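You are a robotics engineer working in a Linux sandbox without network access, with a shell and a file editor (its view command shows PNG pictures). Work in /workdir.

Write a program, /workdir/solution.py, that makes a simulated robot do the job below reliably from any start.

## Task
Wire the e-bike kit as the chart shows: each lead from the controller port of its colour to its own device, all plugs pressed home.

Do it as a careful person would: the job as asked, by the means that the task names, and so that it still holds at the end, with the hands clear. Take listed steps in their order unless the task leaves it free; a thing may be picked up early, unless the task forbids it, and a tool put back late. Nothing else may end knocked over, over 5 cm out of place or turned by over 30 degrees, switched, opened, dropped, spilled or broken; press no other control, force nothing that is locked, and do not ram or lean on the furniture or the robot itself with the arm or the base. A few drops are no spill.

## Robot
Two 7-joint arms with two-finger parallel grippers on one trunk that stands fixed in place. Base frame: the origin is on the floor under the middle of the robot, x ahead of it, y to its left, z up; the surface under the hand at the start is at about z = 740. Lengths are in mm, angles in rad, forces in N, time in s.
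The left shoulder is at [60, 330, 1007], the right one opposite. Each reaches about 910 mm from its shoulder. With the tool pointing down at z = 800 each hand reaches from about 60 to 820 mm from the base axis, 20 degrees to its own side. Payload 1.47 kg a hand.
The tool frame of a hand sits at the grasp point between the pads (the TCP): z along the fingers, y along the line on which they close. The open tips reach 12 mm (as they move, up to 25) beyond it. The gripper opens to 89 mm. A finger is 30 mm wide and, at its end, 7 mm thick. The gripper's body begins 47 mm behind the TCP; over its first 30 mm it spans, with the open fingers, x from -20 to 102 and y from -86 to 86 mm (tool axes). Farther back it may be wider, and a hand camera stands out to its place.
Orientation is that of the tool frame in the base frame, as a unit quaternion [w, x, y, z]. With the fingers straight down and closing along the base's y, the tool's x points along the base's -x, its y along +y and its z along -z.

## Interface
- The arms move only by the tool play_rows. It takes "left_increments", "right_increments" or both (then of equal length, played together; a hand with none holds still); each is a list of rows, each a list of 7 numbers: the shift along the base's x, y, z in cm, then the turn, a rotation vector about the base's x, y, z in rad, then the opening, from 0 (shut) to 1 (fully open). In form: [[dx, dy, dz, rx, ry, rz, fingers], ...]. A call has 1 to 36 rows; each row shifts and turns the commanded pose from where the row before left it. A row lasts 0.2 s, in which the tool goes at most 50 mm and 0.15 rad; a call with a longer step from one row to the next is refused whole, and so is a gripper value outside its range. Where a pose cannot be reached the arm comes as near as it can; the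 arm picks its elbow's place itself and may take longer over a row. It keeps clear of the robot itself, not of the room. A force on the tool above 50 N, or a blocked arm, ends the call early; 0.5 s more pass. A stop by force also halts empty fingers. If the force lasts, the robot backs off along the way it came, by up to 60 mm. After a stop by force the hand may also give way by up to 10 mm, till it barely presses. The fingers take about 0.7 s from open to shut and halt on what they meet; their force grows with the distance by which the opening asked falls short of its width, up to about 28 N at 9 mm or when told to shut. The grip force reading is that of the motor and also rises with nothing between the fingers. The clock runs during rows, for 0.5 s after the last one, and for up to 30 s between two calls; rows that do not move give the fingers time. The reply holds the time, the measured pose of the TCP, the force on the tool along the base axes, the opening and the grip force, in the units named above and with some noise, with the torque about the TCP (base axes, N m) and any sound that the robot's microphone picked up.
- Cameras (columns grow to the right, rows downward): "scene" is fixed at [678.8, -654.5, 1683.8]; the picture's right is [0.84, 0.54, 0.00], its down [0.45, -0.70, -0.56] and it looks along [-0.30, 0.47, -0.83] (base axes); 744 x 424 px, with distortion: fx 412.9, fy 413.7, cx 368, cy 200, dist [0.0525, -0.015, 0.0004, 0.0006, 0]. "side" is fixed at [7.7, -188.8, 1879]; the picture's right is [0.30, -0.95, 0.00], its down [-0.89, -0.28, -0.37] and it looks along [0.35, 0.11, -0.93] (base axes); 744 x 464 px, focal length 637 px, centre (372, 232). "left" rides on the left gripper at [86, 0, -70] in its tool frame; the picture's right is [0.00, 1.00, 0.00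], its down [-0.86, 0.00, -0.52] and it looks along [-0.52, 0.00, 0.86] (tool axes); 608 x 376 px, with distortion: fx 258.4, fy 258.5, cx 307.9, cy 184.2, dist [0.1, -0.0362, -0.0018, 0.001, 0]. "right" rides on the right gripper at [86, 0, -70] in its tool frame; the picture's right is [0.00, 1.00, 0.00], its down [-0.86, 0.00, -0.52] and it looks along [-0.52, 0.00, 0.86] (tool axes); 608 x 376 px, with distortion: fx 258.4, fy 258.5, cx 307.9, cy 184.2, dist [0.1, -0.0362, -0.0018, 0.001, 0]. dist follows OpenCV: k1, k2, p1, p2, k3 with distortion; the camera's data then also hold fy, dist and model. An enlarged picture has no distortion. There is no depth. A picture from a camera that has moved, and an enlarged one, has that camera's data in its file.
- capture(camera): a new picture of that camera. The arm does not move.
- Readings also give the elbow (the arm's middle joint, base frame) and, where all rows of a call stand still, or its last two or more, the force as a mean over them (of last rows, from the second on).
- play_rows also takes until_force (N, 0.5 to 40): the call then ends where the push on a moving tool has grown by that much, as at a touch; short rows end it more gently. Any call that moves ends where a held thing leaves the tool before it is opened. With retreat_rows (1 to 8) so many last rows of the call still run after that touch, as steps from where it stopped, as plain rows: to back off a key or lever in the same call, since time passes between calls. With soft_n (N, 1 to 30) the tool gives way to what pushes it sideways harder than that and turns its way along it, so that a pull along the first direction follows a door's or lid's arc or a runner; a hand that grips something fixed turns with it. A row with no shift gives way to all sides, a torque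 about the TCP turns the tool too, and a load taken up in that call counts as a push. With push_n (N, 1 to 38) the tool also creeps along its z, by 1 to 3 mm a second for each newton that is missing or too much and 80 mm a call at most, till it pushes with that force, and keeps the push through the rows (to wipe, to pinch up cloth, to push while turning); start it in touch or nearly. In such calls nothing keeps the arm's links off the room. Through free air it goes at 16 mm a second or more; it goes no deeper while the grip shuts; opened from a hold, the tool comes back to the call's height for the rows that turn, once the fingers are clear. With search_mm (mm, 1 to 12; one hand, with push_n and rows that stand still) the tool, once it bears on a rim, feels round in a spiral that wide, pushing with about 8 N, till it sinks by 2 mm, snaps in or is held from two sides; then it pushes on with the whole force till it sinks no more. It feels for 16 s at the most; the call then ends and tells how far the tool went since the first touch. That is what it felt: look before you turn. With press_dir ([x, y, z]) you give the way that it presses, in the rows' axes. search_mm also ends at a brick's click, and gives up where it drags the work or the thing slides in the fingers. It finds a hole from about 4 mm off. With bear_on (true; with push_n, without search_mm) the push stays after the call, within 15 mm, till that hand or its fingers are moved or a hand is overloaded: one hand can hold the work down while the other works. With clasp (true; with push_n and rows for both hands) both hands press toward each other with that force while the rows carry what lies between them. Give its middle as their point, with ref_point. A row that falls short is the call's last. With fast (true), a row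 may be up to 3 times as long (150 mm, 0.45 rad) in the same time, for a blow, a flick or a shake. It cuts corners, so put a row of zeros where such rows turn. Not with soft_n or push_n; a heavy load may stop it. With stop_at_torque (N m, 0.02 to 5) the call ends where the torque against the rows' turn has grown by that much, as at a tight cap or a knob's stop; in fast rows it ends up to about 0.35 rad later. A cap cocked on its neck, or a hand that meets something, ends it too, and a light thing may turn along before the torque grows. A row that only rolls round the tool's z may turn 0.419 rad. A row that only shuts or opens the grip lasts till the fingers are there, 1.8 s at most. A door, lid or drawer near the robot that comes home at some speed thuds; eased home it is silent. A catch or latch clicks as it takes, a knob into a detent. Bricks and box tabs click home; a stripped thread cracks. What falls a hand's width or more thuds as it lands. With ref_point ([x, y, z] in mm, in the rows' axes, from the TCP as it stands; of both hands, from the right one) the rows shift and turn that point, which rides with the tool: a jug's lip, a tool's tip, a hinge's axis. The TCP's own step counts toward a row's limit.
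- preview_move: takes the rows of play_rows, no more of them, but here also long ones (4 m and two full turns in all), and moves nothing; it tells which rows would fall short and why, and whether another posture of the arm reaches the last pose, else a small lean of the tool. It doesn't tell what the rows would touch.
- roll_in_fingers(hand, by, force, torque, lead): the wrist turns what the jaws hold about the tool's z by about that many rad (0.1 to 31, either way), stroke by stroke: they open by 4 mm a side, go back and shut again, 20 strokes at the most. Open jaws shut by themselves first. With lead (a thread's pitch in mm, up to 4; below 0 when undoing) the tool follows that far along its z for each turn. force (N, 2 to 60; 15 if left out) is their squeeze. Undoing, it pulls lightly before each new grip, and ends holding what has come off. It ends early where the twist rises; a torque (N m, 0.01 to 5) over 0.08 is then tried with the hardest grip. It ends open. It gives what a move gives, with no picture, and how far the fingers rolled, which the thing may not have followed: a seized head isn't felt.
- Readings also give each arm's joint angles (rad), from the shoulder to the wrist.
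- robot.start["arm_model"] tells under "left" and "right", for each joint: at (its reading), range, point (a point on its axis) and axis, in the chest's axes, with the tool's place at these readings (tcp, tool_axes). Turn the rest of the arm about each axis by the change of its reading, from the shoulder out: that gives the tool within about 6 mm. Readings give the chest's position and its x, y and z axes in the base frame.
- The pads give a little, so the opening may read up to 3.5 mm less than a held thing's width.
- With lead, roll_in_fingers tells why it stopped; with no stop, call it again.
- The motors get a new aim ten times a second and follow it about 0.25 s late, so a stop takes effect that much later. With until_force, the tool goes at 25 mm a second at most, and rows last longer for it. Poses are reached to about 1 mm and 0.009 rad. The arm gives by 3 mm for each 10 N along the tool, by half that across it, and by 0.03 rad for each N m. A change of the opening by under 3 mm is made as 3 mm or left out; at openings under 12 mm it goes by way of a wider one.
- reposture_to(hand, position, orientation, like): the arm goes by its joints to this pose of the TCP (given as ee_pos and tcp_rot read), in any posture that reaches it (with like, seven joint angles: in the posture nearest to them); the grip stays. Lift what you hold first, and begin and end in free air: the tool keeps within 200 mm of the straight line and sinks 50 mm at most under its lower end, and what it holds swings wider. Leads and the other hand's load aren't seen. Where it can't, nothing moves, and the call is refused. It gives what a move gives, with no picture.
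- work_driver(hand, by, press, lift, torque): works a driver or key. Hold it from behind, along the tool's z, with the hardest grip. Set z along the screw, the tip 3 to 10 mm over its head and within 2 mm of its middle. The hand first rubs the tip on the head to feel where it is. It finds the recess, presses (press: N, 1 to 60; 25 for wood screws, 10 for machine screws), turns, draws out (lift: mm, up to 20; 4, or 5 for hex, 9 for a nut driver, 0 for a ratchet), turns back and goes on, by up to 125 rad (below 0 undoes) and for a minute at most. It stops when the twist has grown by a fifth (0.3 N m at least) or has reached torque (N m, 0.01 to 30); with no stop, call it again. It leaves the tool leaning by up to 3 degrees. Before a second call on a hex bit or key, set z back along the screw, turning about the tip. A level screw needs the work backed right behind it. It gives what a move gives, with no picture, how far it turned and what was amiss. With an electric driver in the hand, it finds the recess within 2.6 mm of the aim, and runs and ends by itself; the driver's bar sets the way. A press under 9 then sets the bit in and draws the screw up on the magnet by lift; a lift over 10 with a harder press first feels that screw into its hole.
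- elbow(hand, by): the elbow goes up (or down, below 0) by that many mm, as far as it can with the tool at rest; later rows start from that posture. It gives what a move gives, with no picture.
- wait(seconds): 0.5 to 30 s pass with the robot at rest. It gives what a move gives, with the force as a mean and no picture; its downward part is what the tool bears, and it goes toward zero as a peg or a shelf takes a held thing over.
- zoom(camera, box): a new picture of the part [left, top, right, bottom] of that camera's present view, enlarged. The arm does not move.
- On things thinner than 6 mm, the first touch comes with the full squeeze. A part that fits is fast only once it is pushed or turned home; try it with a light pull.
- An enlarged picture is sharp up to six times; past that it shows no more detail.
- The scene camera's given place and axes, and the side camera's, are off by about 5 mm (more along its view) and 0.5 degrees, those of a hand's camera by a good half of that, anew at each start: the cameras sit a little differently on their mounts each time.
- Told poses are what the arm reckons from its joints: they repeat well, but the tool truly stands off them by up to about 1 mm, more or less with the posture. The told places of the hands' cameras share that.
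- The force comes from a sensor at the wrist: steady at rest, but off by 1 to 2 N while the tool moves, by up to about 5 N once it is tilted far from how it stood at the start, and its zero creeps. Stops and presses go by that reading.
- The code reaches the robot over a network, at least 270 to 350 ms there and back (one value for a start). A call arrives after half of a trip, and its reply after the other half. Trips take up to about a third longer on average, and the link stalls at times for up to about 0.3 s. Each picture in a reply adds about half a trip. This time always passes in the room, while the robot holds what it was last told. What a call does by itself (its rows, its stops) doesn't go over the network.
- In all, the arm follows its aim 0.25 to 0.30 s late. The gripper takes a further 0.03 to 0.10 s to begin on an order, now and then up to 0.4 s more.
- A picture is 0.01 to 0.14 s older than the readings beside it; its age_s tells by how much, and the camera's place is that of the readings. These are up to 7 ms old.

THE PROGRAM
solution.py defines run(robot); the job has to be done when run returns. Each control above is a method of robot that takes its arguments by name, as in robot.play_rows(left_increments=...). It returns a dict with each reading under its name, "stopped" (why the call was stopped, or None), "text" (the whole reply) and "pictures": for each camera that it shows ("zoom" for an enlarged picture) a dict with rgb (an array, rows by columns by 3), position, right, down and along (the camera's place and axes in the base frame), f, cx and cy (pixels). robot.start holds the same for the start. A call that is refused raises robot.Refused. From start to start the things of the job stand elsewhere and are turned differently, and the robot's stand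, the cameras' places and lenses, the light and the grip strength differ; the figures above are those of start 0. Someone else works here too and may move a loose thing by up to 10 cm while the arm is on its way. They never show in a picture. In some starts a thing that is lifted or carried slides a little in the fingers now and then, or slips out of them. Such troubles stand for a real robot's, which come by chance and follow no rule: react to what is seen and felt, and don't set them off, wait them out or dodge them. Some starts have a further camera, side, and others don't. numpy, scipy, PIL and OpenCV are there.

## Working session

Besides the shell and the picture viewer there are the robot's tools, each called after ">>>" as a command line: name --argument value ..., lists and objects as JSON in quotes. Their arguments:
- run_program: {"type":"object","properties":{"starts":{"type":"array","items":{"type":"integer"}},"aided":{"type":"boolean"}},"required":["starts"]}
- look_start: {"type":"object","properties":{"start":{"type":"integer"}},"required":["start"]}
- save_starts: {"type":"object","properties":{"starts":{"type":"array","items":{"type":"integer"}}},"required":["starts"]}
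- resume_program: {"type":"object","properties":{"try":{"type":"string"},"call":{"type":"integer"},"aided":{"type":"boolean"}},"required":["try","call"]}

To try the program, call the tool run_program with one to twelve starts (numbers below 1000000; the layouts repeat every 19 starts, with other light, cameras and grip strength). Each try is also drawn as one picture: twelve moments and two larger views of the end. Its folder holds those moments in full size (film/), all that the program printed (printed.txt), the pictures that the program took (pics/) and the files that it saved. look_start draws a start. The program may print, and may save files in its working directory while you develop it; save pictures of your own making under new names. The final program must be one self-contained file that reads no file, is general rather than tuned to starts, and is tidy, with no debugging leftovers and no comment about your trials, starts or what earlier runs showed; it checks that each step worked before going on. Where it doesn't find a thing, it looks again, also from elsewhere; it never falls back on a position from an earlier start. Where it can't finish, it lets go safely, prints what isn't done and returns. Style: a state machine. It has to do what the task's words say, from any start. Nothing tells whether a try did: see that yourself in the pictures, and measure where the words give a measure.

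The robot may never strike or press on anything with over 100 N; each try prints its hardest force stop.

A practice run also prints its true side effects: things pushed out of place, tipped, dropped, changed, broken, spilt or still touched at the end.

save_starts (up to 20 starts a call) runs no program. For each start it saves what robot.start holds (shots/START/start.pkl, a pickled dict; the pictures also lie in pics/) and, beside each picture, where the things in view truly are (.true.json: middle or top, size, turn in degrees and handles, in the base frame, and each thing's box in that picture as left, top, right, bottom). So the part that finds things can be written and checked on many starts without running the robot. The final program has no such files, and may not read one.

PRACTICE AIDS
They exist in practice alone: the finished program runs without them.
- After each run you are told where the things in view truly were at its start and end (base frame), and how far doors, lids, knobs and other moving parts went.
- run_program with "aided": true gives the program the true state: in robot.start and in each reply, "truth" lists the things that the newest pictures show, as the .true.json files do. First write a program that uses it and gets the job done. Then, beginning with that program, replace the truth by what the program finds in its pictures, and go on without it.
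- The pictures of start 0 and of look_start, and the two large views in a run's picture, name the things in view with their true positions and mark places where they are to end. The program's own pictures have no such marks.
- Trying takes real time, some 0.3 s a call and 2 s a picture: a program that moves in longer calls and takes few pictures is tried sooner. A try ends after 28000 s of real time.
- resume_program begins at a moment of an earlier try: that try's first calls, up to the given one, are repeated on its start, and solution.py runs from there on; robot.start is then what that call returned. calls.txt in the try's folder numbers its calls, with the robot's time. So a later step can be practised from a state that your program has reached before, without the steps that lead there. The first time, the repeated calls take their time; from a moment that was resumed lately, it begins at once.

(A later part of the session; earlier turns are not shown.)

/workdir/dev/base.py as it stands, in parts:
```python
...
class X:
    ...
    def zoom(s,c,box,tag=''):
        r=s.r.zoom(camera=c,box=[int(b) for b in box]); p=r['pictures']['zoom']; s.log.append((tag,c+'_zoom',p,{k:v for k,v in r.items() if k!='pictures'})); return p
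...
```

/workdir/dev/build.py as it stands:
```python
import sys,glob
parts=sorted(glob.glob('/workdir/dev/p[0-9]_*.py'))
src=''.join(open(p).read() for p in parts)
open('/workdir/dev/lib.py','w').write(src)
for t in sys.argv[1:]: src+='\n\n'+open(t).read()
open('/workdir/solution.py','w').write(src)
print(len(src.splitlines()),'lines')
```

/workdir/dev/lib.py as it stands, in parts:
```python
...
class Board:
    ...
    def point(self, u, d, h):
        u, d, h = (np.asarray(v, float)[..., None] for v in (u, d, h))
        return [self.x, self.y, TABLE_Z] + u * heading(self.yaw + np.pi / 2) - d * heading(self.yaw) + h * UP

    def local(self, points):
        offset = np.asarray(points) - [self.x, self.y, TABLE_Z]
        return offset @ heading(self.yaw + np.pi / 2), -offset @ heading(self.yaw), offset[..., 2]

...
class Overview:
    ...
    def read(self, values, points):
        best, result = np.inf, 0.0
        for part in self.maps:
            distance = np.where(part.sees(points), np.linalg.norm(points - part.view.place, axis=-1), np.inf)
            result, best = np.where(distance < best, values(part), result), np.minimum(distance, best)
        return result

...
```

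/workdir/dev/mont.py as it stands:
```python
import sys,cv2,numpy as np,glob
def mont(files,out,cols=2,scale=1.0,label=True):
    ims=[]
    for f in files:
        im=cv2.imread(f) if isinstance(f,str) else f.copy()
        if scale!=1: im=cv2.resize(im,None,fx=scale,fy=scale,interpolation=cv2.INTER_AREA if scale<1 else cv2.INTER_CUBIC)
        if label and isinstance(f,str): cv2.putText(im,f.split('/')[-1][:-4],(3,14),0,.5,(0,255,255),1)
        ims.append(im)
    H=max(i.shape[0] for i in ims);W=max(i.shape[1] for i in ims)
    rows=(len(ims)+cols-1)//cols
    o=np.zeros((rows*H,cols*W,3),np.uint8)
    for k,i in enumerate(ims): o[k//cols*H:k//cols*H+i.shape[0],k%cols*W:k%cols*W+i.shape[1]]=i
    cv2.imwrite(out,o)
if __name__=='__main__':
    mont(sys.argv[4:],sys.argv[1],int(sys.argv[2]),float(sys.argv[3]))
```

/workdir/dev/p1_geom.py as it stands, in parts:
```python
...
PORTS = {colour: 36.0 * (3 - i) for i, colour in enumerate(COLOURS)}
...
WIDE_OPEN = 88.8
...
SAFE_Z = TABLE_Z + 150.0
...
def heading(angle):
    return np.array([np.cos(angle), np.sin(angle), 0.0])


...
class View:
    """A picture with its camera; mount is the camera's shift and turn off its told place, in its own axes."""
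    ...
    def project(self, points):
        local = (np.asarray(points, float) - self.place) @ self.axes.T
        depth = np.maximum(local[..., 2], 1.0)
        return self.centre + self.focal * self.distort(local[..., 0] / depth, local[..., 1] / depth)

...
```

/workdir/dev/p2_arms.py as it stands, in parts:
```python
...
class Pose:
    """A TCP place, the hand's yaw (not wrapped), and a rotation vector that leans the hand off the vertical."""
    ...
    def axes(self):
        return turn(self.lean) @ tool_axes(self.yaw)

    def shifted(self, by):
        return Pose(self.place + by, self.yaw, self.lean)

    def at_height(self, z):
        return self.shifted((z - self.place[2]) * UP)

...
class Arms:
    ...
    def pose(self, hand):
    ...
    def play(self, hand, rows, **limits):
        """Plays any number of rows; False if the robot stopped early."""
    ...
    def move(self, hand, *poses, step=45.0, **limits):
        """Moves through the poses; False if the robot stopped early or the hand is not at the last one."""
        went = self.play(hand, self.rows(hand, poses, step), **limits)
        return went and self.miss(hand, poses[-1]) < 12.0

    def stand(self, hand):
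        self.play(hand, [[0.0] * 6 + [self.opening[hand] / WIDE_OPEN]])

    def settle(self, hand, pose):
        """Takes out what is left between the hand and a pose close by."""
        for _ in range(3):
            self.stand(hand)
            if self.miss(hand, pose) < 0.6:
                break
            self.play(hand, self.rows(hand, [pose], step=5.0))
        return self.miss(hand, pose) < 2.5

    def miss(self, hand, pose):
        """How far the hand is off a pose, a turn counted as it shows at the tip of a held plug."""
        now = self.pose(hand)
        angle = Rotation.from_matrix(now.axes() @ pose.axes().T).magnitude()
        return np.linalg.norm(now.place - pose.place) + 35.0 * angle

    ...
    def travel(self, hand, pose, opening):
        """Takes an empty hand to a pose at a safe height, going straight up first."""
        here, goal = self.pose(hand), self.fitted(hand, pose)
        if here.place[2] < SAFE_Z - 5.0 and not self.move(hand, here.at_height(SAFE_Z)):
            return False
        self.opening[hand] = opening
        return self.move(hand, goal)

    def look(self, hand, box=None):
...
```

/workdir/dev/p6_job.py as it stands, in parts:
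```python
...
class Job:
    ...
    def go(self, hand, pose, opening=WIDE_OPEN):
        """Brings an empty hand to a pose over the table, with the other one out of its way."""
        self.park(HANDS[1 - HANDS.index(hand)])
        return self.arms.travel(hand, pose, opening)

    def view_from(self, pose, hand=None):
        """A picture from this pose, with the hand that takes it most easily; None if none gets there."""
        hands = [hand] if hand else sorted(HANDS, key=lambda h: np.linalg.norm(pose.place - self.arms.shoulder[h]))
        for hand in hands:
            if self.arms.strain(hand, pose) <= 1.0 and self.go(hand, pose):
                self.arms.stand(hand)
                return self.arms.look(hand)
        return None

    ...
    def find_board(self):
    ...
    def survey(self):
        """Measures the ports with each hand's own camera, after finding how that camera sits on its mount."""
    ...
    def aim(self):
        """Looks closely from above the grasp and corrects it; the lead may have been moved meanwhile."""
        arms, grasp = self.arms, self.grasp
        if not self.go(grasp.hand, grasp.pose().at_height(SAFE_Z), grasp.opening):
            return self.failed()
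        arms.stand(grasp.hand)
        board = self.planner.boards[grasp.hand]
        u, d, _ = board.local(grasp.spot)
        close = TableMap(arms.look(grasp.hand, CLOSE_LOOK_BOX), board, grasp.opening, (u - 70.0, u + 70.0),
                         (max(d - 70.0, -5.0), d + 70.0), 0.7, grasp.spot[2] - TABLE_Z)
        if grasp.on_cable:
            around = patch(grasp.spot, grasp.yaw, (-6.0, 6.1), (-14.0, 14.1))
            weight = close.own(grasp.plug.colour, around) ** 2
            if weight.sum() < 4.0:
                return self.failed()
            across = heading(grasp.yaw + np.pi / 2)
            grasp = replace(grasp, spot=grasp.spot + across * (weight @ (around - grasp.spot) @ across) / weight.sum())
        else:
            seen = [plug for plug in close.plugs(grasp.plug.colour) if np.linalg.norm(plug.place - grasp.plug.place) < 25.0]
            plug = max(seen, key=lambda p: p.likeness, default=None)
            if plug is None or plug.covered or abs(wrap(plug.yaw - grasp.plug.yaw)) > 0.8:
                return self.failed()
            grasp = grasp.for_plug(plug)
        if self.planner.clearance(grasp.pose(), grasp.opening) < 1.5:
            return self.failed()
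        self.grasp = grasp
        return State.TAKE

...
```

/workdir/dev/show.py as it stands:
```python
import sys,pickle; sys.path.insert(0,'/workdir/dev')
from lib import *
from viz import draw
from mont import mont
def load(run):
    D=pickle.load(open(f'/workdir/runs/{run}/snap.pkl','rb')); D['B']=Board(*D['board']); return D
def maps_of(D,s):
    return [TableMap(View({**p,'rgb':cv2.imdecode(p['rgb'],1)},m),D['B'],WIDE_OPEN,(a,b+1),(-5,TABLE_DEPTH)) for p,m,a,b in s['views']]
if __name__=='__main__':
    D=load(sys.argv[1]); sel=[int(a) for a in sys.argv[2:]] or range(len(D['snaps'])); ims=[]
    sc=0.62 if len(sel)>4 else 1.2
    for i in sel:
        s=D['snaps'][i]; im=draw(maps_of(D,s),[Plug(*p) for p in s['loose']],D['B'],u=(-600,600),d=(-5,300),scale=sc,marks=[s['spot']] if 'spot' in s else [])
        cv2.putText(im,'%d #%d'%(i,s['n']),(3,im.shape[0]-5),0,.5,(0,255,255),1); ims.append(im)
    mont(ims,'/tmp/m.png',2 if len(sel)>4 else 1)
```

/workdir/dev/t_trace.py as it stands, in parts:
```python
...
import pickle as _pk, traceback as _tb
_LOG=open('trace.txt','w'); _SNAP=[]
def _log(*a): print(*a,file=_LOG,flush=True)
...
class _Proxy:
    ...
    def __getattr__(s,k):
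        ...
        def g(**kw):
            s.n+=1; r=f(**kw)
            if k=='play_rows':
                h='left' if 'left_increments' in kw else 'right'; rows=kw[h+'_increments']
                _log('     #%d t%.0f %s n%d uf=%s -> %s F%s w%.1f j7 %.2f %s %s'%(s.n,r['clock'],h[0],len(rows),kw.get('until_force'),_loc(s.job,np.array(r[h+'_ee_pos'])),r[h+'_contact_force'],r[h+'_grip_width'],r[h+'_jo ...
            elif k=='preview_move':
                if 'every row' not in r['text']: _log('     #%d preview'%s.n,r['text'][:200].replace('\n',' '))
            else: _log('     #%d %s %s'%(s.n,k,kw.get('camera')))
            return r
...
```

>>> run_program --starts '[9]'

```text
start 9: the program ran to its end; ended at 10905 s after 5583 calls; force stops 5, the hardest at 50 N; side effects: none; picture: runs/011_start9/film.png
truly, at the start (base frame, mm): red lead middle [329.0, 382.0, 743.0]; red plug middle [289.0, 205.0, 747.0], turned 169.0 degrees; red plug middle [355.0, 563.0, 747.0], turned -10.0 degrees; green lead middle [401.0, -209.0, 743.0]; green plug middle [387.0, -27.0, 747.0], turned 3.0 degrees; green plug middle [402.0, -390.0, 747.0], turned -178.0 degrees; white lead middle [414.0, 217.0, 743.0]; white plug middle [395.0, 36.0, 747.0], turned 176.0 degrees; white plug middle [419.0, 399.0, 747.0], turned -3.0 degrees; purple lead middle [258.0, -103.0, 743.0]; purple plug middle [242.0, 78.0, 747.0], turned 3.0 degrees; purple plug middle [258.0, -285.0, 747.0], turned -178.0 degrees; orange lead middle [354.0, -209.0, 743.0]; orange plug middle [349.0, -28.0, 747.0], turned 0.0 degrees; orange plug middle [345.0, -391.0, 747.0], turned 179.0 degrees; yellow lead middle [377.0, 300.0, 743.0]
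truly, at the end (base frame, mm): red lead middle [356.0, 305.0, 752.0]; red plug middle [471.0, 179.0, 776.0], turned -100.0 degrees; red plug middle [313.0, 462.0, 747.0], turned -52.0 degrees; green lead middle [395.0, 230.0, 759.0]; green plug middle [472.0, 355.0, 776.0], turned -59.0 degrees; green plug middle [472.0, 106.0, 776.0], turned -159.0 degrees; white lead middle [414.0, 217.0, 743.0]; white plug middle [395.0, 36.0, 747.0], turned 176.0 degrees; white plug middle [419.0, 399.0, 747.0], turned -3.0 degrees; purple lead middle [258.0, -103.0, 743.0]; purple plug middle [242.0, 78.0, 747.0], turned 3.0 degrees; purple plug middle [258.0, -285.0, 747.0], turned -178.0 degrees; orange lead middle [353.0, -207.0, 743.0]; orange plug middle [348.0, -24.0, 747.0], turned -2.0 degrees; orange plug middle [345.0, -391.0, 747.0], turned 14.0 degrees; yellow lead middle [398.0, -131.0, 762.0]
Not plugged in: white, orange, purple, headlamp, battery, tail lamp, horn
```

```bash
cd /workdir; head -75 runs/011_start9/trace.txt | cut -c1-230
```

```text
== FIND_BOARD #0
== SURVEY #0
     #1 t6 r n25 uf=None -> (-601,151,260.9) F[0.0, 0.0, 0.1] w88.8 j7 -0.55  
     #2 t8 l n5 uf=None -> (-2,64,165.8) F[0.2, -0.1, 0.0] w88.8 j7 -2.46  
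     #3 t9 l n1 uf=None -> (-2,64,165.9) F[0.3, 0.0, 0.0] w88.8 j7 -2.46  
     #4 capture left
     #5 t12 l n6 uf=None -> (226,53,165.9) F[0.6, -0.2, 0.4] w88.8 j7 -2.03  
     #6 t13 l n1 uf=None -> (225,54,166.0) F[0.2, 0.0, 0.3] w88.8 j7 -2.03  
     #7 capture left
     #8 t20 l n32 uf=None -> (251,148,150.2) F[0.4, -0.2, 0.1] w88.8 j7 1.72  
     #9 t22 l n1 uf=None -> (251,148,150.3) F[0.2, -0.2, -0.2] w88.8 j7 1.72  
     #10 capture left
     #11 t26 l n13 uf=None -> (475,150,259.2) F[0.2, 0.6, 0.1] w88.8 j7 -0.17  
     #12 t32 r n25 uf=None -> (-0,64,166.1) F[0.0, 0.0, -0.1] w88.8 j7 -2.26  
     #13 t33 r n1 uf=None -> (-1,64,166.1) F[-0.1, 0.1, 0.1] w88.8 j7 -2.26  
     #14 capture right
     #15 t36 r n6 uf=None -> (-241,60,166.1) F[-0.1, -0.1, 0.2] w88.8 j7 -2.46  
     #16 t38 r n1 uf=None -> (-242,60,166.0) F[0.1, 0.2, 0.0] w88.8 j7 -2.47  
     #17 capture right
     #18 t46 r n35 uf=None -> (-249,152,149.2) F[-0.2, 0.0, 0.4] w88.8 j7 1.71  
     #19 t47 r n1 uf=None -> (-249,152,148.8) F[0.0, -0.1, 0.0] w88.8 j7 1.71  
     #20 capture right
   boards {'left': Board(x=np.float64(483.79341171749377), y=np.float64(70.15218496398812), yaw=np.float64(-0.0024689261425320827)), 'right': Board(x=np.float64(482.1013417582356), y=np.float64(69.44381300287843), yaw=np.float64(0
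== LOOK #20
     #21 t52 r n13 uf=None -> (-281,98,312.1) F[0.0, -0.1, 0.1] w88.8 j7 0.25  
     #22 t53 r n1 uf=None -> (-281,98,312.1) F[-0.2, -0.2, 0.1] w88.8 j7 0.26  
     #23 capture right
     #24 t57 r n8 uf=None -> (-600,151,260.5) F[0.2, -0.3, 0.0] w88.8 j7 -0.46  
     #25 t59 l n5 uf=None -> (281,98,312.5) F[0.0, -0.3, 0.3] w88.8 j7 0.21  
     #26 t61 l n1 uf=None -> (280,98,312.1) F[0.1, -0.2, 0.2] w88.8 j7 0.22  
     #27 capture left
   loose r(137,192)/-102/0.98 r(492,128)/81/0.97 w(330,65)/88/0.93 w(-32,87)/-96/0.94 g(-458,77)/-88/0.99 g(-99,93)/94/0.96 o(-100,131)/91/0.97 o(-458,133)/-92/0.96 p(-354,220)/-90/0.96 p(8,238)/92/0.94 y(409,110)/90/0.97 y(52,114
== CHOOSE #27
     #28 t66 l n5 uf=None -> (469,155,260.8) F[0.4, 0.1, 0.1] w88.8 j7 -0.17  
   GRASP right blue port=blue cable=0 spot=(-70,175,7.0) yaw=91 open=26 roll=0.00 pitch=0.00 like=0.95
== AIM #29
     #30 t71 r n13 uf=None -> (-72,175,150.7) F[-0.2, 0.0, 0.1] w25.5 j7 -0.69  
     #31 t73 r n1 uf=None -> (-71,175,149.5) F[0.1, -0.1, 0.3] w25.5 j7 -0.68  
     #32 zoom right
   GRASP right blue port=blue cable=0 spot=(-69,178,7.0) yaw=89 open=26 roll=0.00 pitch=0.00 like=0.99
== TAKE #32
     #33 t74 r n1 uf=None -> (-70,177,150.6) F[0.2, -0.1, 0.1] w25.5 j7 -0.65  
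     #34 t80 r n3 uf=6.0 -> (-69,178,44.5) F[0.1, -0.1, 0.4] w25.5 j7 -0.56  
     #35 t81 r n1 uf=None -> (-69,178,44.5) F[0.0, 0.0, 0.2] w25.5 j7 -0.56  
     #36 t82 r n1 uf=None -> (-69,177,43.5) F[-0.3, 0.2, 0.2] w25.5 j7 -0.54  
     #37 t83 r n1 uf=None -> (-69,177,43.6) F[-0.1, 0.0, 0.3] w25.5 j7 -0.54  
     #38 t84 r n1 uf=None -> (-69,178,44.5) F[-0.2, -0.1, 0.4] w25.5 j7 -0.54  
     #39 t85 r n1 uf=None -> (-69,178,44.5) F[-0.1, -0.3, 0.3] w25.5 j7 -0.54  
     #40 t86 r n1 uf=None -> (-70,177,44.6) F[0.0, 0.1, 0.2] w25.5 j7 -0.56  
     #41 t88 r n4 uf=3.0 -> (-70,178,31.3) F[-0.1, 0.3, 0.0] w25.5 j7 -0.52  
     #42 t90 r n10 uf=3.0 -> (-68,178,25.2) F[0.0, -0.2, 0.3] w25.5 j7 -0.51  STOP stopped in row 9 (right hand): the force on the tool changed by as muc
     #43 t92 r n1 uf=None -> (-68,178,25.2) F[0.0, -0.1, 0.2] w25.5 j7 -0.51  
     #44 t93 r n1 uf=None -> (-68,178,26.0) F[0.1, 0.1, 0.3] w14.3 j7 -0.51  
   held [ 3.9 -0.  19. ]
== CARRY #44
     #45 t104 r n19 uf=6.0 -> (-109,36,54.4) F[-0.2, 0.2, 0.3] w14.0 j7 0.71  
== PUSH #45
     #46 t105 r n1 uf=8.0 -> (-108,35,55.9) F[0.2, 0.1, 0.1] w14.0 j7 0.69  
     #47 t106 r n1 uf=None -> (-109,36,55.6) F[-0.3, 0.1, 0.0] w14.0 j7 0.69  
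     #48 t107 r n1 uf=None -> (-109,35,54.4) F[0.2, 0.0, 0.2] w14.0 j7 0.71  
     #49 t108 r n1 uf=None -> (-109,35,54.7) F[0.1, 0.0, 0.1] w14.0 j7 0.71  
     #50 t110 r n1 uf=None -> (-109,36,54.3) F[0.0, 0.1, -0.1] w14.0 j7 0.71  
     #51 t110 r n1 uf=None -> (-109,36,54.4) F[0.2, 0.0, 0.1] w14.0 j7 0.71  
     #52 t112 r n1 uf=None -> (-108,36,55.6) F[0.1, 0.1, -0.1] w14.0 j7 0.70  
     #53 t118 r n30 uf=22.0 -> (-108,15,54.2) F[-18.0, -3.4, 6.2] w14.0 j7 0.68 HEARD snap 
== LET_GO #53
     #54 t120 r n1 uf=None -> (-108,15,54.2) F[-0.2, -0.1, 0.2] w26.0 j7 0.68  
     #55 t122 r n3 uf=None -> (-108,6,150.9) F[0.3, -0.2, -0.4] w26.0 j7 0.64  
== LOOK #55
     #56 t124 r n6 uf=None -> (-280,99,312.6) F[-0.1, 0.2, 0.0] w88.8 j7 0.36  
     #57 t125 r n1 uf=None -> (-280,98,312.6) F[0.2, 0.2, 0.1] w88.8 j7 0.36  
     #58 capture right
     #59 t128 r n8 uf=None -> (-601,151,259.9) F[0.1, 0.3, -0.1] w88.8 j7 -0.34  
     #60 t131 l n5 uf=None -> (281,99,312.4) F[0.7, 0.1, 0.2] w88.8 j7 0.21  
     #61 t132 l n1 uf=None -> (282,99,311.7) F[0.3, 0.2, 0.3] w88.8 j7 0.21  
```

```bash
cd /workdir; grep -v '^     #' runs/011_start9/trace.txt | grep -E 'GRASP|TROUBLE' | uniq | cut -c1-130| awk 'NR%1==0' | head -50
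```

```text
   GRASP right blue port=blue cable=0 spot=(-70,175,7.0) yaw=91 open=26 roll=0.00 pitch=0.00 like=0.95
   GRASP right blue port=blue cable=0 spot=(-69,178,7.0) yaw=89 open=26 roll=0.00 pitch=0.00 like=0.99
   GRASP right blue port=pedal sensor cable=0 spot=(-389,187,7.0) yaw=-99 open=26 roll=0.00 pitch=0.00 like=0.99
   GRASP right blue port=pedal sensor cable=0 spot=(-392,190,7.0) yaw=-98 open=26 roll=0.00 pitch=0.00 like=0.99
   GRASP left green port=display cable=0 spot=(-104,93,7.0) yaw=93 open=26 roll=0.00 pitch=0.00 like=0.96
   GRASP left green port=display cable=0 spot=(-103,96,7.0) yaw=93 open=26 roll=0.00 pitch=0.00 like=0.99
   GRASP left green port=green cable=0 spot=(-5,153,7.0) yaw=-80 open=26 roll=0.00 pitch=0.00 like=0.96
   GRASP left green port=green cable=0 spot=(-6,155,7.0) yaw=-78 open=26 roll=0.00 pitch=0.00 like=0.99
   GRASP right yellow port=throttle cable=0 spot=(58,113,7.0) yaw=-93 open=26 roll=0.00 pitch=0.00 like=0.96
   GRASP right yellow port=throttle cable=0 spot=(53,116,7.0) yaw=-91 open=26 roll=0.00 pitch=0.00 like=0.97
   GRASP right yellow port=yellow cable=0 spot=(-51,182,7.0) yaw=97 open=26 roll=0.00 pitch=0.00 like=0.97
   GRASP right yellow port=yellow cable=0 spot=(-47,186,7.0) yaw=96 open=26 roll=0.00 pitch=0.00 like=0.97
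   GRASP left red port=red cable=0 spot=(138,156,7.0) yaw=-90 open=26 roll=0.00 pitch=0.00 like=0.98
   GRASP left red port=red cable=0 spot=(136,159,7.0) yaw=-88 open=26 roll=0.00 pitch=0.00 like=0.98
   GRASP left red port=battery cable=0 spot=(399,156,7.0) yaw=88 open=26 roll=0.00 pitch=0.00 like=0.97
   GRASP left red port=battery cable=0 spot=(398,159,7.0) yaw=86 open=26 roll=0.00 pitch=0.00 like=0.99
   TROUBLE push -> LAY_DOWN
   GRASP left red port=battery cable=0 spot=(386,176,7.0) yaw=43 open=26 roll=0.00 pitch=0.00 like=0.94
   GRASP left red port=battery cable=0 spot=(386,177,7.0) yaw=43 open=26 roll=0.00 pitch=0.00 like=0.97
   TROUBLE push -> LAY_DOWN
   GRASP left red port=battery cable=0 spot=(387,174,7.0) yaw=42 open=26 roll=0.00 pitch=0.00 like=0.92
   GRASP left red port=battery cable=0 spot=(387,176,7.0) yaw=42 open=26 roll=0.00 pitch=0.00 like=0.97
   TROUBLE push -> LAY_DOWN
   GRASP left red port=battery cable=0 spot=(386,176,7.0) yaw=42 open=26 roll=0.00 pitch=0.00 like=0.93
   GRASP left red port=battery cable=0 spot=(387,178,7.0) yaw=43 open=26 roll=0.00 pitch=0.00 like=0.97
   TROUBLE push -> LAY_DOWN
   GRASP left red port=battery cable=0 spot=(383,190,7.0) yaw=51 open=26 roll=0.00 pitch=0.00 like=0.93
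   GRASP left red port=battery cable=0 spot=(383,193,7.0) yaw=51 open=26 roll=0.00 pitch=0.00 like=0.96
   TROUBLE push -> LAY_DOWN
   GRASP left red port=battery cable=0 spot=(388,174,7.0) yaw=43 open=26 roll=0.00 pitch=0.00 like=0.94
   GRASP left red port=battery cable=0 spot=(387,176,7.0) yaw=43 open=26 roll=0.00 pitch=0.00 like=0.96
   TROUBLE push -> LAY_DOWN
   GRASP left red port=battery cable=0 spot=(388,176,7.0) yaw=43 open=26 roll=0.00 pitch=0.00 like=0.93
   GRASP left red port=battery cable=0 spot=(388,177,7.0) yaw=43 open=26 roll=0.00 pitch=0.00 like=0.96
   TROUBLE push -> LAY_DOWN
   GRASP left red port=battery cable=0 spot=(387,176,7.0) yaw=41 open=26 roll=0.00 pitch=0.00 like=0.92
   GRASP left red port=battery cable=0 spot=(387,178,7.0) yaw=41 open=26 roll=0.00 pitch=0.00 like=0.96
   TROUBLE push -> LAY_DOWN
   GRASP left red port=battery cable=0 spot=(387,175,7.0) yaw=40 open=26 roll=0.00 pitch=0.00 like=0.93
   GRASP left red port=battery cable=0 spot=(387,177,7.0) yaw=41 open=26 roll=0.00 pitch=0.00 like=0.96
   TROUBLE push -> LAY_DOWN
   GRASP left red port=battery cable=0 spot=(387,177,7.0) yaw=44 open=26 roll=0.00 pitch=0.00 like=0.93
   GRASP left red port=battery cable=0 spot=(387,179,7.0) yaw=44 open=26 roll=0.00 pitch=0.00 like=0.96
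   TROUBLE push -> LAY_DOWN
   GRASP left red port=battery cable=0 spot=(387,178,7.0) yaw=46 open=26 roll=0.00 pitch=0.00 like=0.93
   GRASP left red port=battery cable=0 spot=(387,181,7.0) yaw=45 open=26 roll=0.00 pitch=0.00 like=0.96
   TROUBLE push -> LAY_DOWN
   GRASP left red port=battery cable=0 spot=(387,176,7.0) yaw=40 open=26 roll=0.00 pitch=0.00 like=0.92
   GRASP left red port=battery cable=0 spot=(387,178,7.0) yaw=40 open=26 roll=0.00 pitch=0.00 like=0.96
   TROUBLE push -> LAY_DOWN
```

```bash
cd /workdir
n=$(grep -n 'port=battery' runs/011_start9/trace.txt | head -1 | cut -d: -f1); sed -n "$((n+14)),$((n+52))p" runs/011_start9/trace.txt | cut -c1-150; grep -E 'snap' runs/011_start9/trace.txt | cut -c1-130; grep -c 'STOP' runs/011_start9/trace.txt; grep 'STOP' runs/011_start9/trace.txt | grep -v 'changed by' | cut -c1-200 | head; sed -n 42,45p runs/011_start9/calls.txt | cut -c1-400
```

```text
     #281 t589 l n1 uf=None -> (398,159,25.3) F[0.2, -0.2, 0.7] w25.5 j7 1.08  
     #282 t590 l n1 uf=None -> (398,159,26.1) F[-0.2, -0.5, 0.4] w14.3 j7 1.08  
   held [ 5.5 -0.  19.1]
== CARRY #282
     #283 t600 l n18 uf=6.0 -> (393,36,54.7) F[0.1, -0.3, 0.2] w14.0 j7 -0.40  
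== PUSH #283
     #284 t601 l n1 uf=8.0 -> (392,36,55.1) F[0.1, -0.6, 0.3] w14.0 j7 -0.42  
     #285 t602 l n1 uf=None -> (392,36,55.2) F[-0.1, -0.5, 0.3] w14.0 j7 -0.42  
     #286 t607 l n29 uf=22.0 -> (392,23,54.3) F[-3.2, -0.6, 1.8] w14.0 j7 -0.42  STOP stopped in row 24 (left hand): the force on the tool changed by 
     #287 t611 l n17 uf=32.0 -> (392,23,54.3) F[-4.8, -0.4, 2.1] w14.0 j7 -0.42  STOP stopped in row 15 (left hand): the force on the tool changed by 
     #288 t613 l n3 uf=None -> (392,35,56.0) F[0.2, -0.5, 0.4] w14.0 j7 -0.39  
     #289 t614 l n1 uf=8.0 -> (393,36,57.9) F[0.0, -0.3, 0.2] w14.0 j7 -0.41  
     #290 t615 l n1 uf=None -> (393,36,57.9) F[0.4, -0.2, 0.2] w14.0 j7 -0.41  
     #291 t616 l n1 uf=None -> (392,36,57.8) F[0.1, -0.4, 0.2] w14.0 j7 -0.39  
     #292 t617 l n1 uf=None -> (392,36,57.8) F[0.2, -0.5, 0.5] w14.0 j7 -0.39  
     #293 t618 l n1 uf=None -> (392,36,59.3) F[0.2, -0.3, 0.0] w14.0 j7 -0.39  
     #294 t619 l n1 uf=None -> (392,36,59.1) F[0.0, -0.4, 0.1] w14.0 j7 -0.39  
     #295 t620 l n1 uf=None -> (392,36,58.0) F[0.3, -0.4, 0.4] w14.0 j7 -0.40  
     #296 t626 l n29 uf=22.0 -> (392,24,55.6) F[-1.6, 0.2, -1.5] w14.0 j7 -0.42  STOP stopped in row 24 (left hand): the force on the tool changed by 
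     #297 t630 l n17 uf=32.0 -> (392,23,55.5) F[-3.1, 0.7, -1.9] w14.0 j7 -0.42  STOP stopped in row 17 (left hand): the force on the tool changed by 
     #298 t632 l n3 uf=None -> (392,35,61.1) F[0.0, -0.3, 0.4] w14.0 j7 -0.36  
     #299 t633 l n2 uf=8.0 -> (393,37,51.6) F[0.2, -0.3, 0.4] w14.0 j7 -0.40  
     #300 t634 l n1 uf=None -> (393,37,51.4) F[0.2, -0.3, 0.4] w14.0 j7 -0.40  
     #301 t635 l n1 uf=None -> (392,36,52.4) F[0.1, -0.4, 0.2] w14.0 j7 -0.42  
     #302 t636 l n1 uf=None -> (392,36,52.3) F[0.1, -0.3, -0.1] w14.0 j7 -0.42  
     #303 t637 l n1 uf=None -> (393,37,52.1) F[0.0, -0.6, 0.3] w14.0 j7 -0.41  
     #304 t638 l n1 uf=None -> (392,36,52.0) F[0.3, -0.5, 0.1] w14.0 j7 -0.41  
     #305 t644 l n29 uf=22.0 -> (392,27,48.8) F[-1.0, -0.3, 0.3] w14.0 j7 -0.41  STOP stopped in row 23 (left hand): the force on the tool changed by 
     #306 t645 l n3 uf=None -> (393,35,52.1) F[0.1, -0.3, 0.0] w14.0 j7 -0.39  
     #307 t646 l n1 uf=8.0 -> (395,37,55.0) F[0.4, -0.2, -0.1] w14.0 j7 -0.41  
     #308 t647 l n1 uf=None -> (395,37,55.1) F[0.3, -0.4, -0.1] w14.0 j7 -0.41  
     #309 t653 l n30 uf=22.0 -> (392,23,54.5) F[-2.9, -2.0, 0.7] w14.0 j7 -0.43  STOP stopped in row 23 (left hand): the force on the tool changed by 
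     #310 t656 l n17 uf=32.0 -> (392,23,54.5) F[-4.5, -3.7, 2.2] w14.0 j7 -0.43  STOP stopped in row 14 (left hand): the force on the tool changed by 
     #311 t658 l n3 uf=None -> (398,35,56.1) F[0.1, -0.3, 0.3] w14.0 j7 -0.38  
     #312 t659 l n2 uf=8.0 -> (389,36,54.6) F[0.0, -0.4, 0.1] w14.0 j7 -0.38  
     #313 t660 l n1 uf=None -> (389,36,54.7) F[0.0, -0.3, 0.2] w14.0 j7 -0.38  
     #314 t661 l n1 uf=None -> (390,36,54.7) F[0.3, -0.4, 0.4] w14.0 j7 -0.41  
     #315 t662 l n1 uf=None -> (390,36,54.7) F[0.3, -0.2, 0.5] w14.0 j7 -0.41  
     #316 t663 l n1 uf=None -> (390,36,55.6) F[0.1, -0.4, 0.4] w14.0 j7 -0.38  
     #53 t118 r n30 uf=22.0 -> (-108,15,54.2) F[-18.0, -3.4, 6.2] w14.0 j7 0.68 HEARD snap 
     #87 t185 r n30 uf=22.0 -> (-405,14,54.4) F[-19.2, 1.9, 8.8] w14.0 j7 -0.03 HEARD snap 
     #120 t265 l n31 uf=22.0 -> (285,17,54.4) F[-0.2, -0.4, -0.3] w14.3 j7 -0.13 HEARD snap STOP stopped in row 31 (left hand): th
     #154 t332 l n30 uf=22.0 -> (36,18,54.6) F[-1.2, -2.0, -0.6] w14.3 j7 0.47 HEARD snap STOP stopped in row 30 (left hand): the 
     #190 t420 r n30 uf=22.0 -> (-330,15,54.6) F[-18.5, -1.3, 7.9] w14.3 j7 0.24 HEARD snap 
     #225 t487 r n29 uf=22.0 -> (-72,17,54.4) F[-15.9, -3.8, 6.7] w14.3 j7 0.85 HEARD snap 
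     #259 t551 l n29 uf=22.0 -> (108,18,54.1) F[-0.5, -0.2, -0.7] w14.0 j7 0.33 HEARD snap STOP stopped in row 29 (left hand): the
703
     #2478 t4829 l n29 uf=22.0 -> (392,25,47.0) F[-0.7, -0.5, 1.0] w14.0 j7 -0.33  STOP stopped in row 22 (left hand): the force on the tool passed its limit 
     #2966 t5785 l n31 uf=22.0 -> (393,25,47.1) F[-1.1, 0.3, 0.8] w14.0 j7 -0.34  STOP stopped in row 22 (left hand): the force on the tool passed its limit 
     #3139 t6120 l n29 uf=22.0 -> (393,25,47.7) F[-1.2, -0.1, 0.6] w14.0 j7 -0.33  STOP stopped in row 19 (left hand): the force on the tool passed its limit 
     #4920 t9594 l n29 uf=22.0 -> (393,25,47.9) F[-1.8, 0.6, 0.7] w14.0 j7 -0.33  STOP stopped in row 19 (left hand): the force on the tool passed its limit 
     #5576 t10886 l n29 uf=22.0 -> (393,25,46.0) F[-2.0, 0.3, 1.3] w14.0 j7 -0.34  STOP stopped in row 20 (left hand): the force on the tool passed its limit 
42 90.4 s play_rows
43 91.5 s play_rows
44 92.7 s play_rows
45 104.2 s play_rows
```

```bash
cd /workdir; python3 dev/show.py 011_start9 0 1 2 3 4 5 6 7 8 9
```

```text
(no output)
```

View /tmp/m.png

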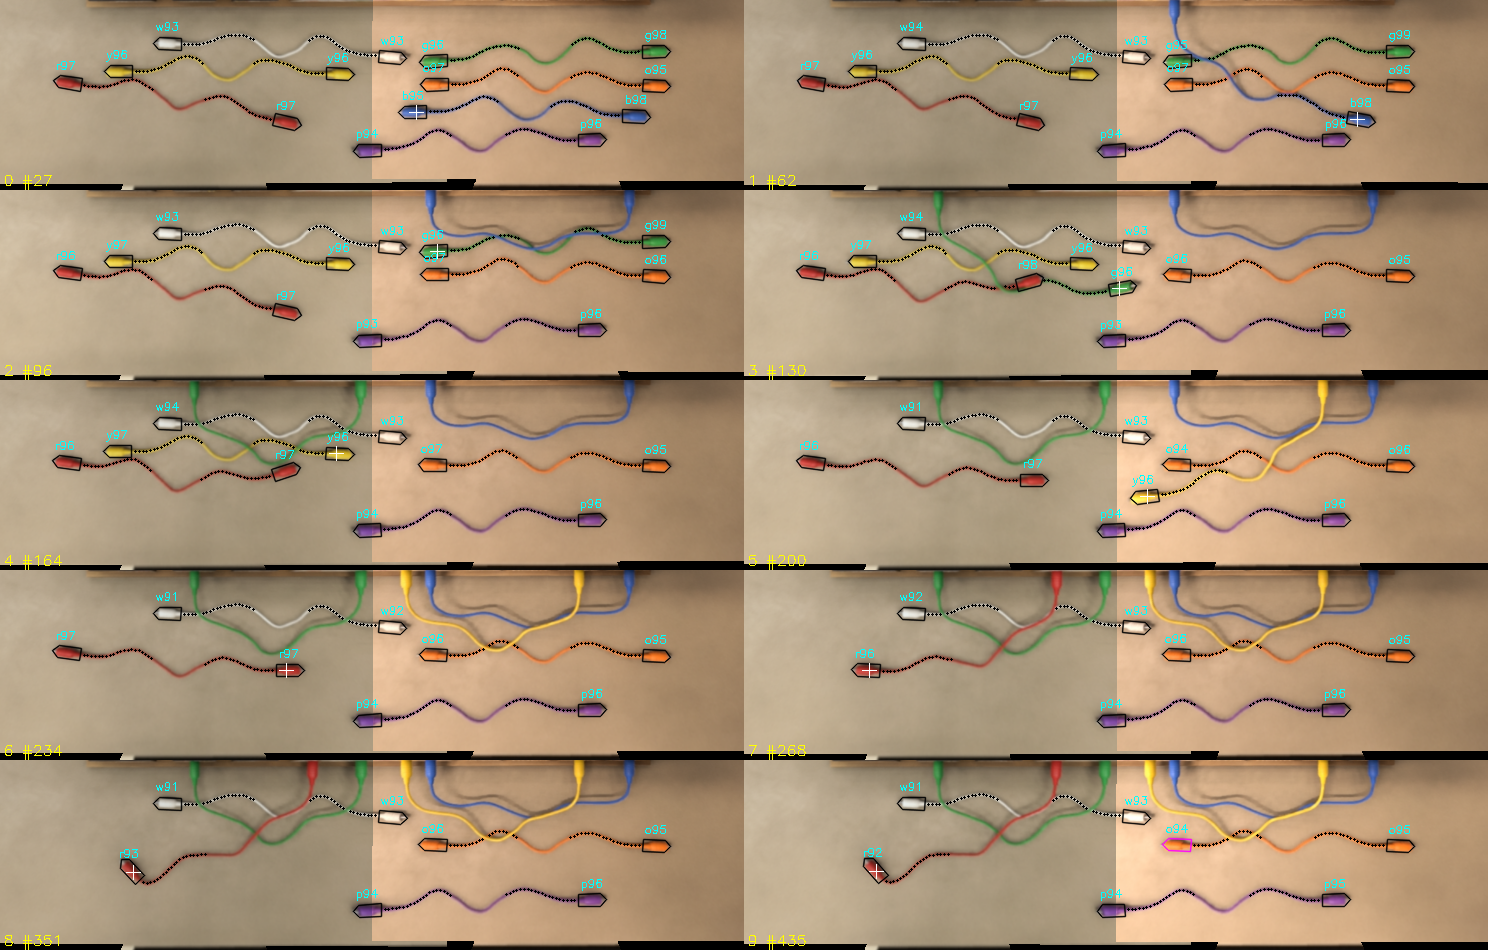

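```bash
cd /workdir; python3 - <<'E'
s=open('/workdir/dev/p2_arms.py').read()
a=s.index('    def settle('); b=s.index('    def miss(')
s=s[:a]+s[b:]
s=s.replace('''    def stand(self, hand):
        self.play(hand, [[0.0] * 6 + [self.opening[hand] / WIDE_OPEN]])

''','')
s=s.replace('''        self.stand(hand)
''','''        self.play(hand, [[0.0] * 6 + [opening / WIDE_OPEN]])
''')
s=s.replace("        return self.move(hand, goal)\n","        return self.move(hand, goal, goal)\n")
open('/workdir/dev/p2_arms.py','w').write(s)
s=open('/workdir/dev/p6_job.py').read()
s=s.replace("                self.arms.stand(hand)\n","").replace("        arms.stand(grasp.hand)\n","")
open('/workdir/dev/p6_job.py','w').write(s)
s=open('/workdir/dev/t_trace.py').read()
s=s.replace("            s.n+=1; r=f(**kw)\n","            s.n+=1; r=f(**kw)\n            if r.get('clock',0)>CAP: raise RuntimeError('sim time cap')\n")
s=s.replace("_LOG=open","CAP=1400\n_LOG=open")
open('/workdir/dev/t_trace.py','w').write(s)
E
cat > dev/t_probe.py <<'E'
def run(robot):
    j=Job(robot); j.find_board(); j.survey(); a=j.arms; P=j.planner
    def probe(h,port,above=0,pitch=0,shot=False):
        b=P.boards[h]
        p=Pose(b.point(PORTS[port],0,36+above),b.yaw,-pitch*heading(b.yaw+np.pi/2)); p=p.shifted(-p.axes()@np.array([0,0,19.]))
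        s=p.shifted(-40*heading(b.yaw))
        if a.pose(h).place[2]>880: j.go(h,s.at_height(SAFE_Z),14.)
        a.move(h,s)
        a.move(h,p.shifted(-30*heading(b.yaw)))
        ok=a.move(h,p.shifted(-12*heading(b.yaw)),step=1.,until_force=3.)
        q=a.pose(h); print(port,above,pitch,ok,np.round(b.local(q.place+q.axes()@np.array([0,0,19.])),1),a.reply[h+'_contact_force'],a.reply[h+'_moment'])
        if shot:
            for cam in('side','scene'):
                v=View(robot.start['pictures'][cam]); x,y=v.project(b.point(PORTS[port],0,100))
                robot.zoom(camera=cam,box=[int(x-70),int(y-44),int(x+70),int(y+44)])
        a.move(h,s)
    probe('left','battery',shot=True); probe('left','battery',5); probe('left','battery',-3); probe('left','battery',0,.08); probe('left','battery',0,.16)
    for port in('display','headlamp','red'): probe('left',port)
    a.move('left',a.pose('left').at_height(SAFE_Z))
    for port in('tail lamp','horn','throttle','pedal sensor'): probe('right',port)
    a.move('right',a.pose('right').at_height(SAFE_Z))
E
python3 dev/build.py dev/t_probe.py
```

```text
1200 lines
```

>>> run_program --starts '[9]'

```text
start 9: the program ran to its end; ended at 145 s after 70 calls; force stops 0; side effects: none; picture: runs/012_start9/film.png
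truly, at the start (base frame, mm): red lead middle [329.0, 382.0, 743.0]; red plug middle [289.0, 205.0, 747.0], turned 169.0 degrees; red plug middle [355.0, 563.0, 747.0], turned -10.0 degrees; green lead middle [401.0, -209.0, 743.0]; green plug middle [387.0, -27.0, 747.0], turned 3.0 degrees; green plug middle [402.0, -390.0, 747.0], turned -178.0 degrees; white lead middle [414.0, 217.0, 743.0]; white plug middle [395.0, 36.0, 747.0], turned 176.0 degrees; white plug middle [419.0, 399.0, 747.0], turned -3.0 degrees; purple lead middle [258.0, -103.0, 743.0]; purple plug middle [242.0, 78.0, 747.0], turned 3.0 degrees; purple plug middle [258.0, -285.0, 747.0], turned -178.0 degrees; orange lead middle [354.0, -209.0, 743.0]; orange plug middle [349.0, -28.0, 747.0], turned 0.0 degrees; orange plug middle [345.0, -391.0, 747.0], turned 179.0 degrees; yellow lead middle [377.0, 300.0, 743.0]
truly, at the end (base frame, mm): red lead middle [329.0, 382.0, 743.0]; red plug middle [289.0, 205.0, 747.0], turned 169.0 degrees; red plug middle [355.0, 563.0, 747.0], turned -10.0 degrees; green lead middle [401.0, -209.0, 743.0]; green plug middle [387.0, -27.0, 747.0], turned 3.0 degrees; green plug middle [402.0, -390.0, 747.0], turned -178.0 degrees; white lead middle [414.0, 217.0, 743.0]; white plug middle [395.0, 36.0, 747.0], turned 176.0 degrees; white plug middle [419.0, 399.0, 747.0], turned -3.0 degrees; purple lead middle [258.0, -103.0, 743.0]; purple plug middle [242.0, 78.0, 747.0], turned 3.0 degrees; purple plug middle [258.0, -285.0, 747.0], turned -178.0 degrees; orange lead middle [354.0, -209.0, 743.0]; orange plug middle [349.0, -28.0, 747.0], turned 0.0 degrees; orange plug middle [345.0, -391.0, 747.0], turned 179.0 degrees; yellow lead middle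 [377.0, 300.0, 743.0]
battery 0 0 False [391.3  23.4  36. ] [0.0, -0.1, 0.0] [0.01, 0.01, 0.0]
battery 5 0 False [392.3  23.7  41.3] [0.2, 0.0, 0.2] [0.02, 0.02, 0.01]
battery -3 0 False [392.1  24.3  33.4] [0.1, 0.2, 0.3] [-0.02, 0.0, 0.01]
battery 0 0.08 False [392.6  18.2  36.5] [0.3, 0.2, 0.2] [-0.02, 0.04, 0.0]
battery 0 0.16 False [392.6  15.   35.6] [-0.1, 0.2, 0.3] [-0.02, 0.05, 0.0]
display 0 0 False [285.4  14.2  36. ] [-0.3, 0.5, 0.0] [-0.04, 0.02, 0.01]
headlamp 0 0 False [196.2  17.7  36.5] [-0.1, 0.4, 0.9] [-0.07, 0.03, 0.0]
red 0 0 False [108.9  14.   36.2] [-0.4, -0.1, 0.1] [0.02, 0.03, 0.01]
tail lamp 0 0 True [-180.2   12.3   35.7] [-2.6, 0.4, 0.6] [0.0, 0.01, 0.03]
horn 0 0 True [-255.2   12.6   36.2] [-2.4, 0.4, 1.0] [0.01, 0.07, 0.0]
throttle 0 0 True [-329.6   12.7   35.8] [-1.2, -0.7, 0.4] [-0.04, 0.02, -0.02]
pedal sensor 0 0 False [-405.1   12.7   36. ] [-0.5, 0.0, 0.0] [-0.02, 0.02, -0.01]
```

```bash
cd /workdir; d=$(ls -d runs/*_start9 | tail -1); python3 dev/mont.py /tmp/m.png 2 1.0 $d/pics/*zoom.png
```

```text
(no output)
```

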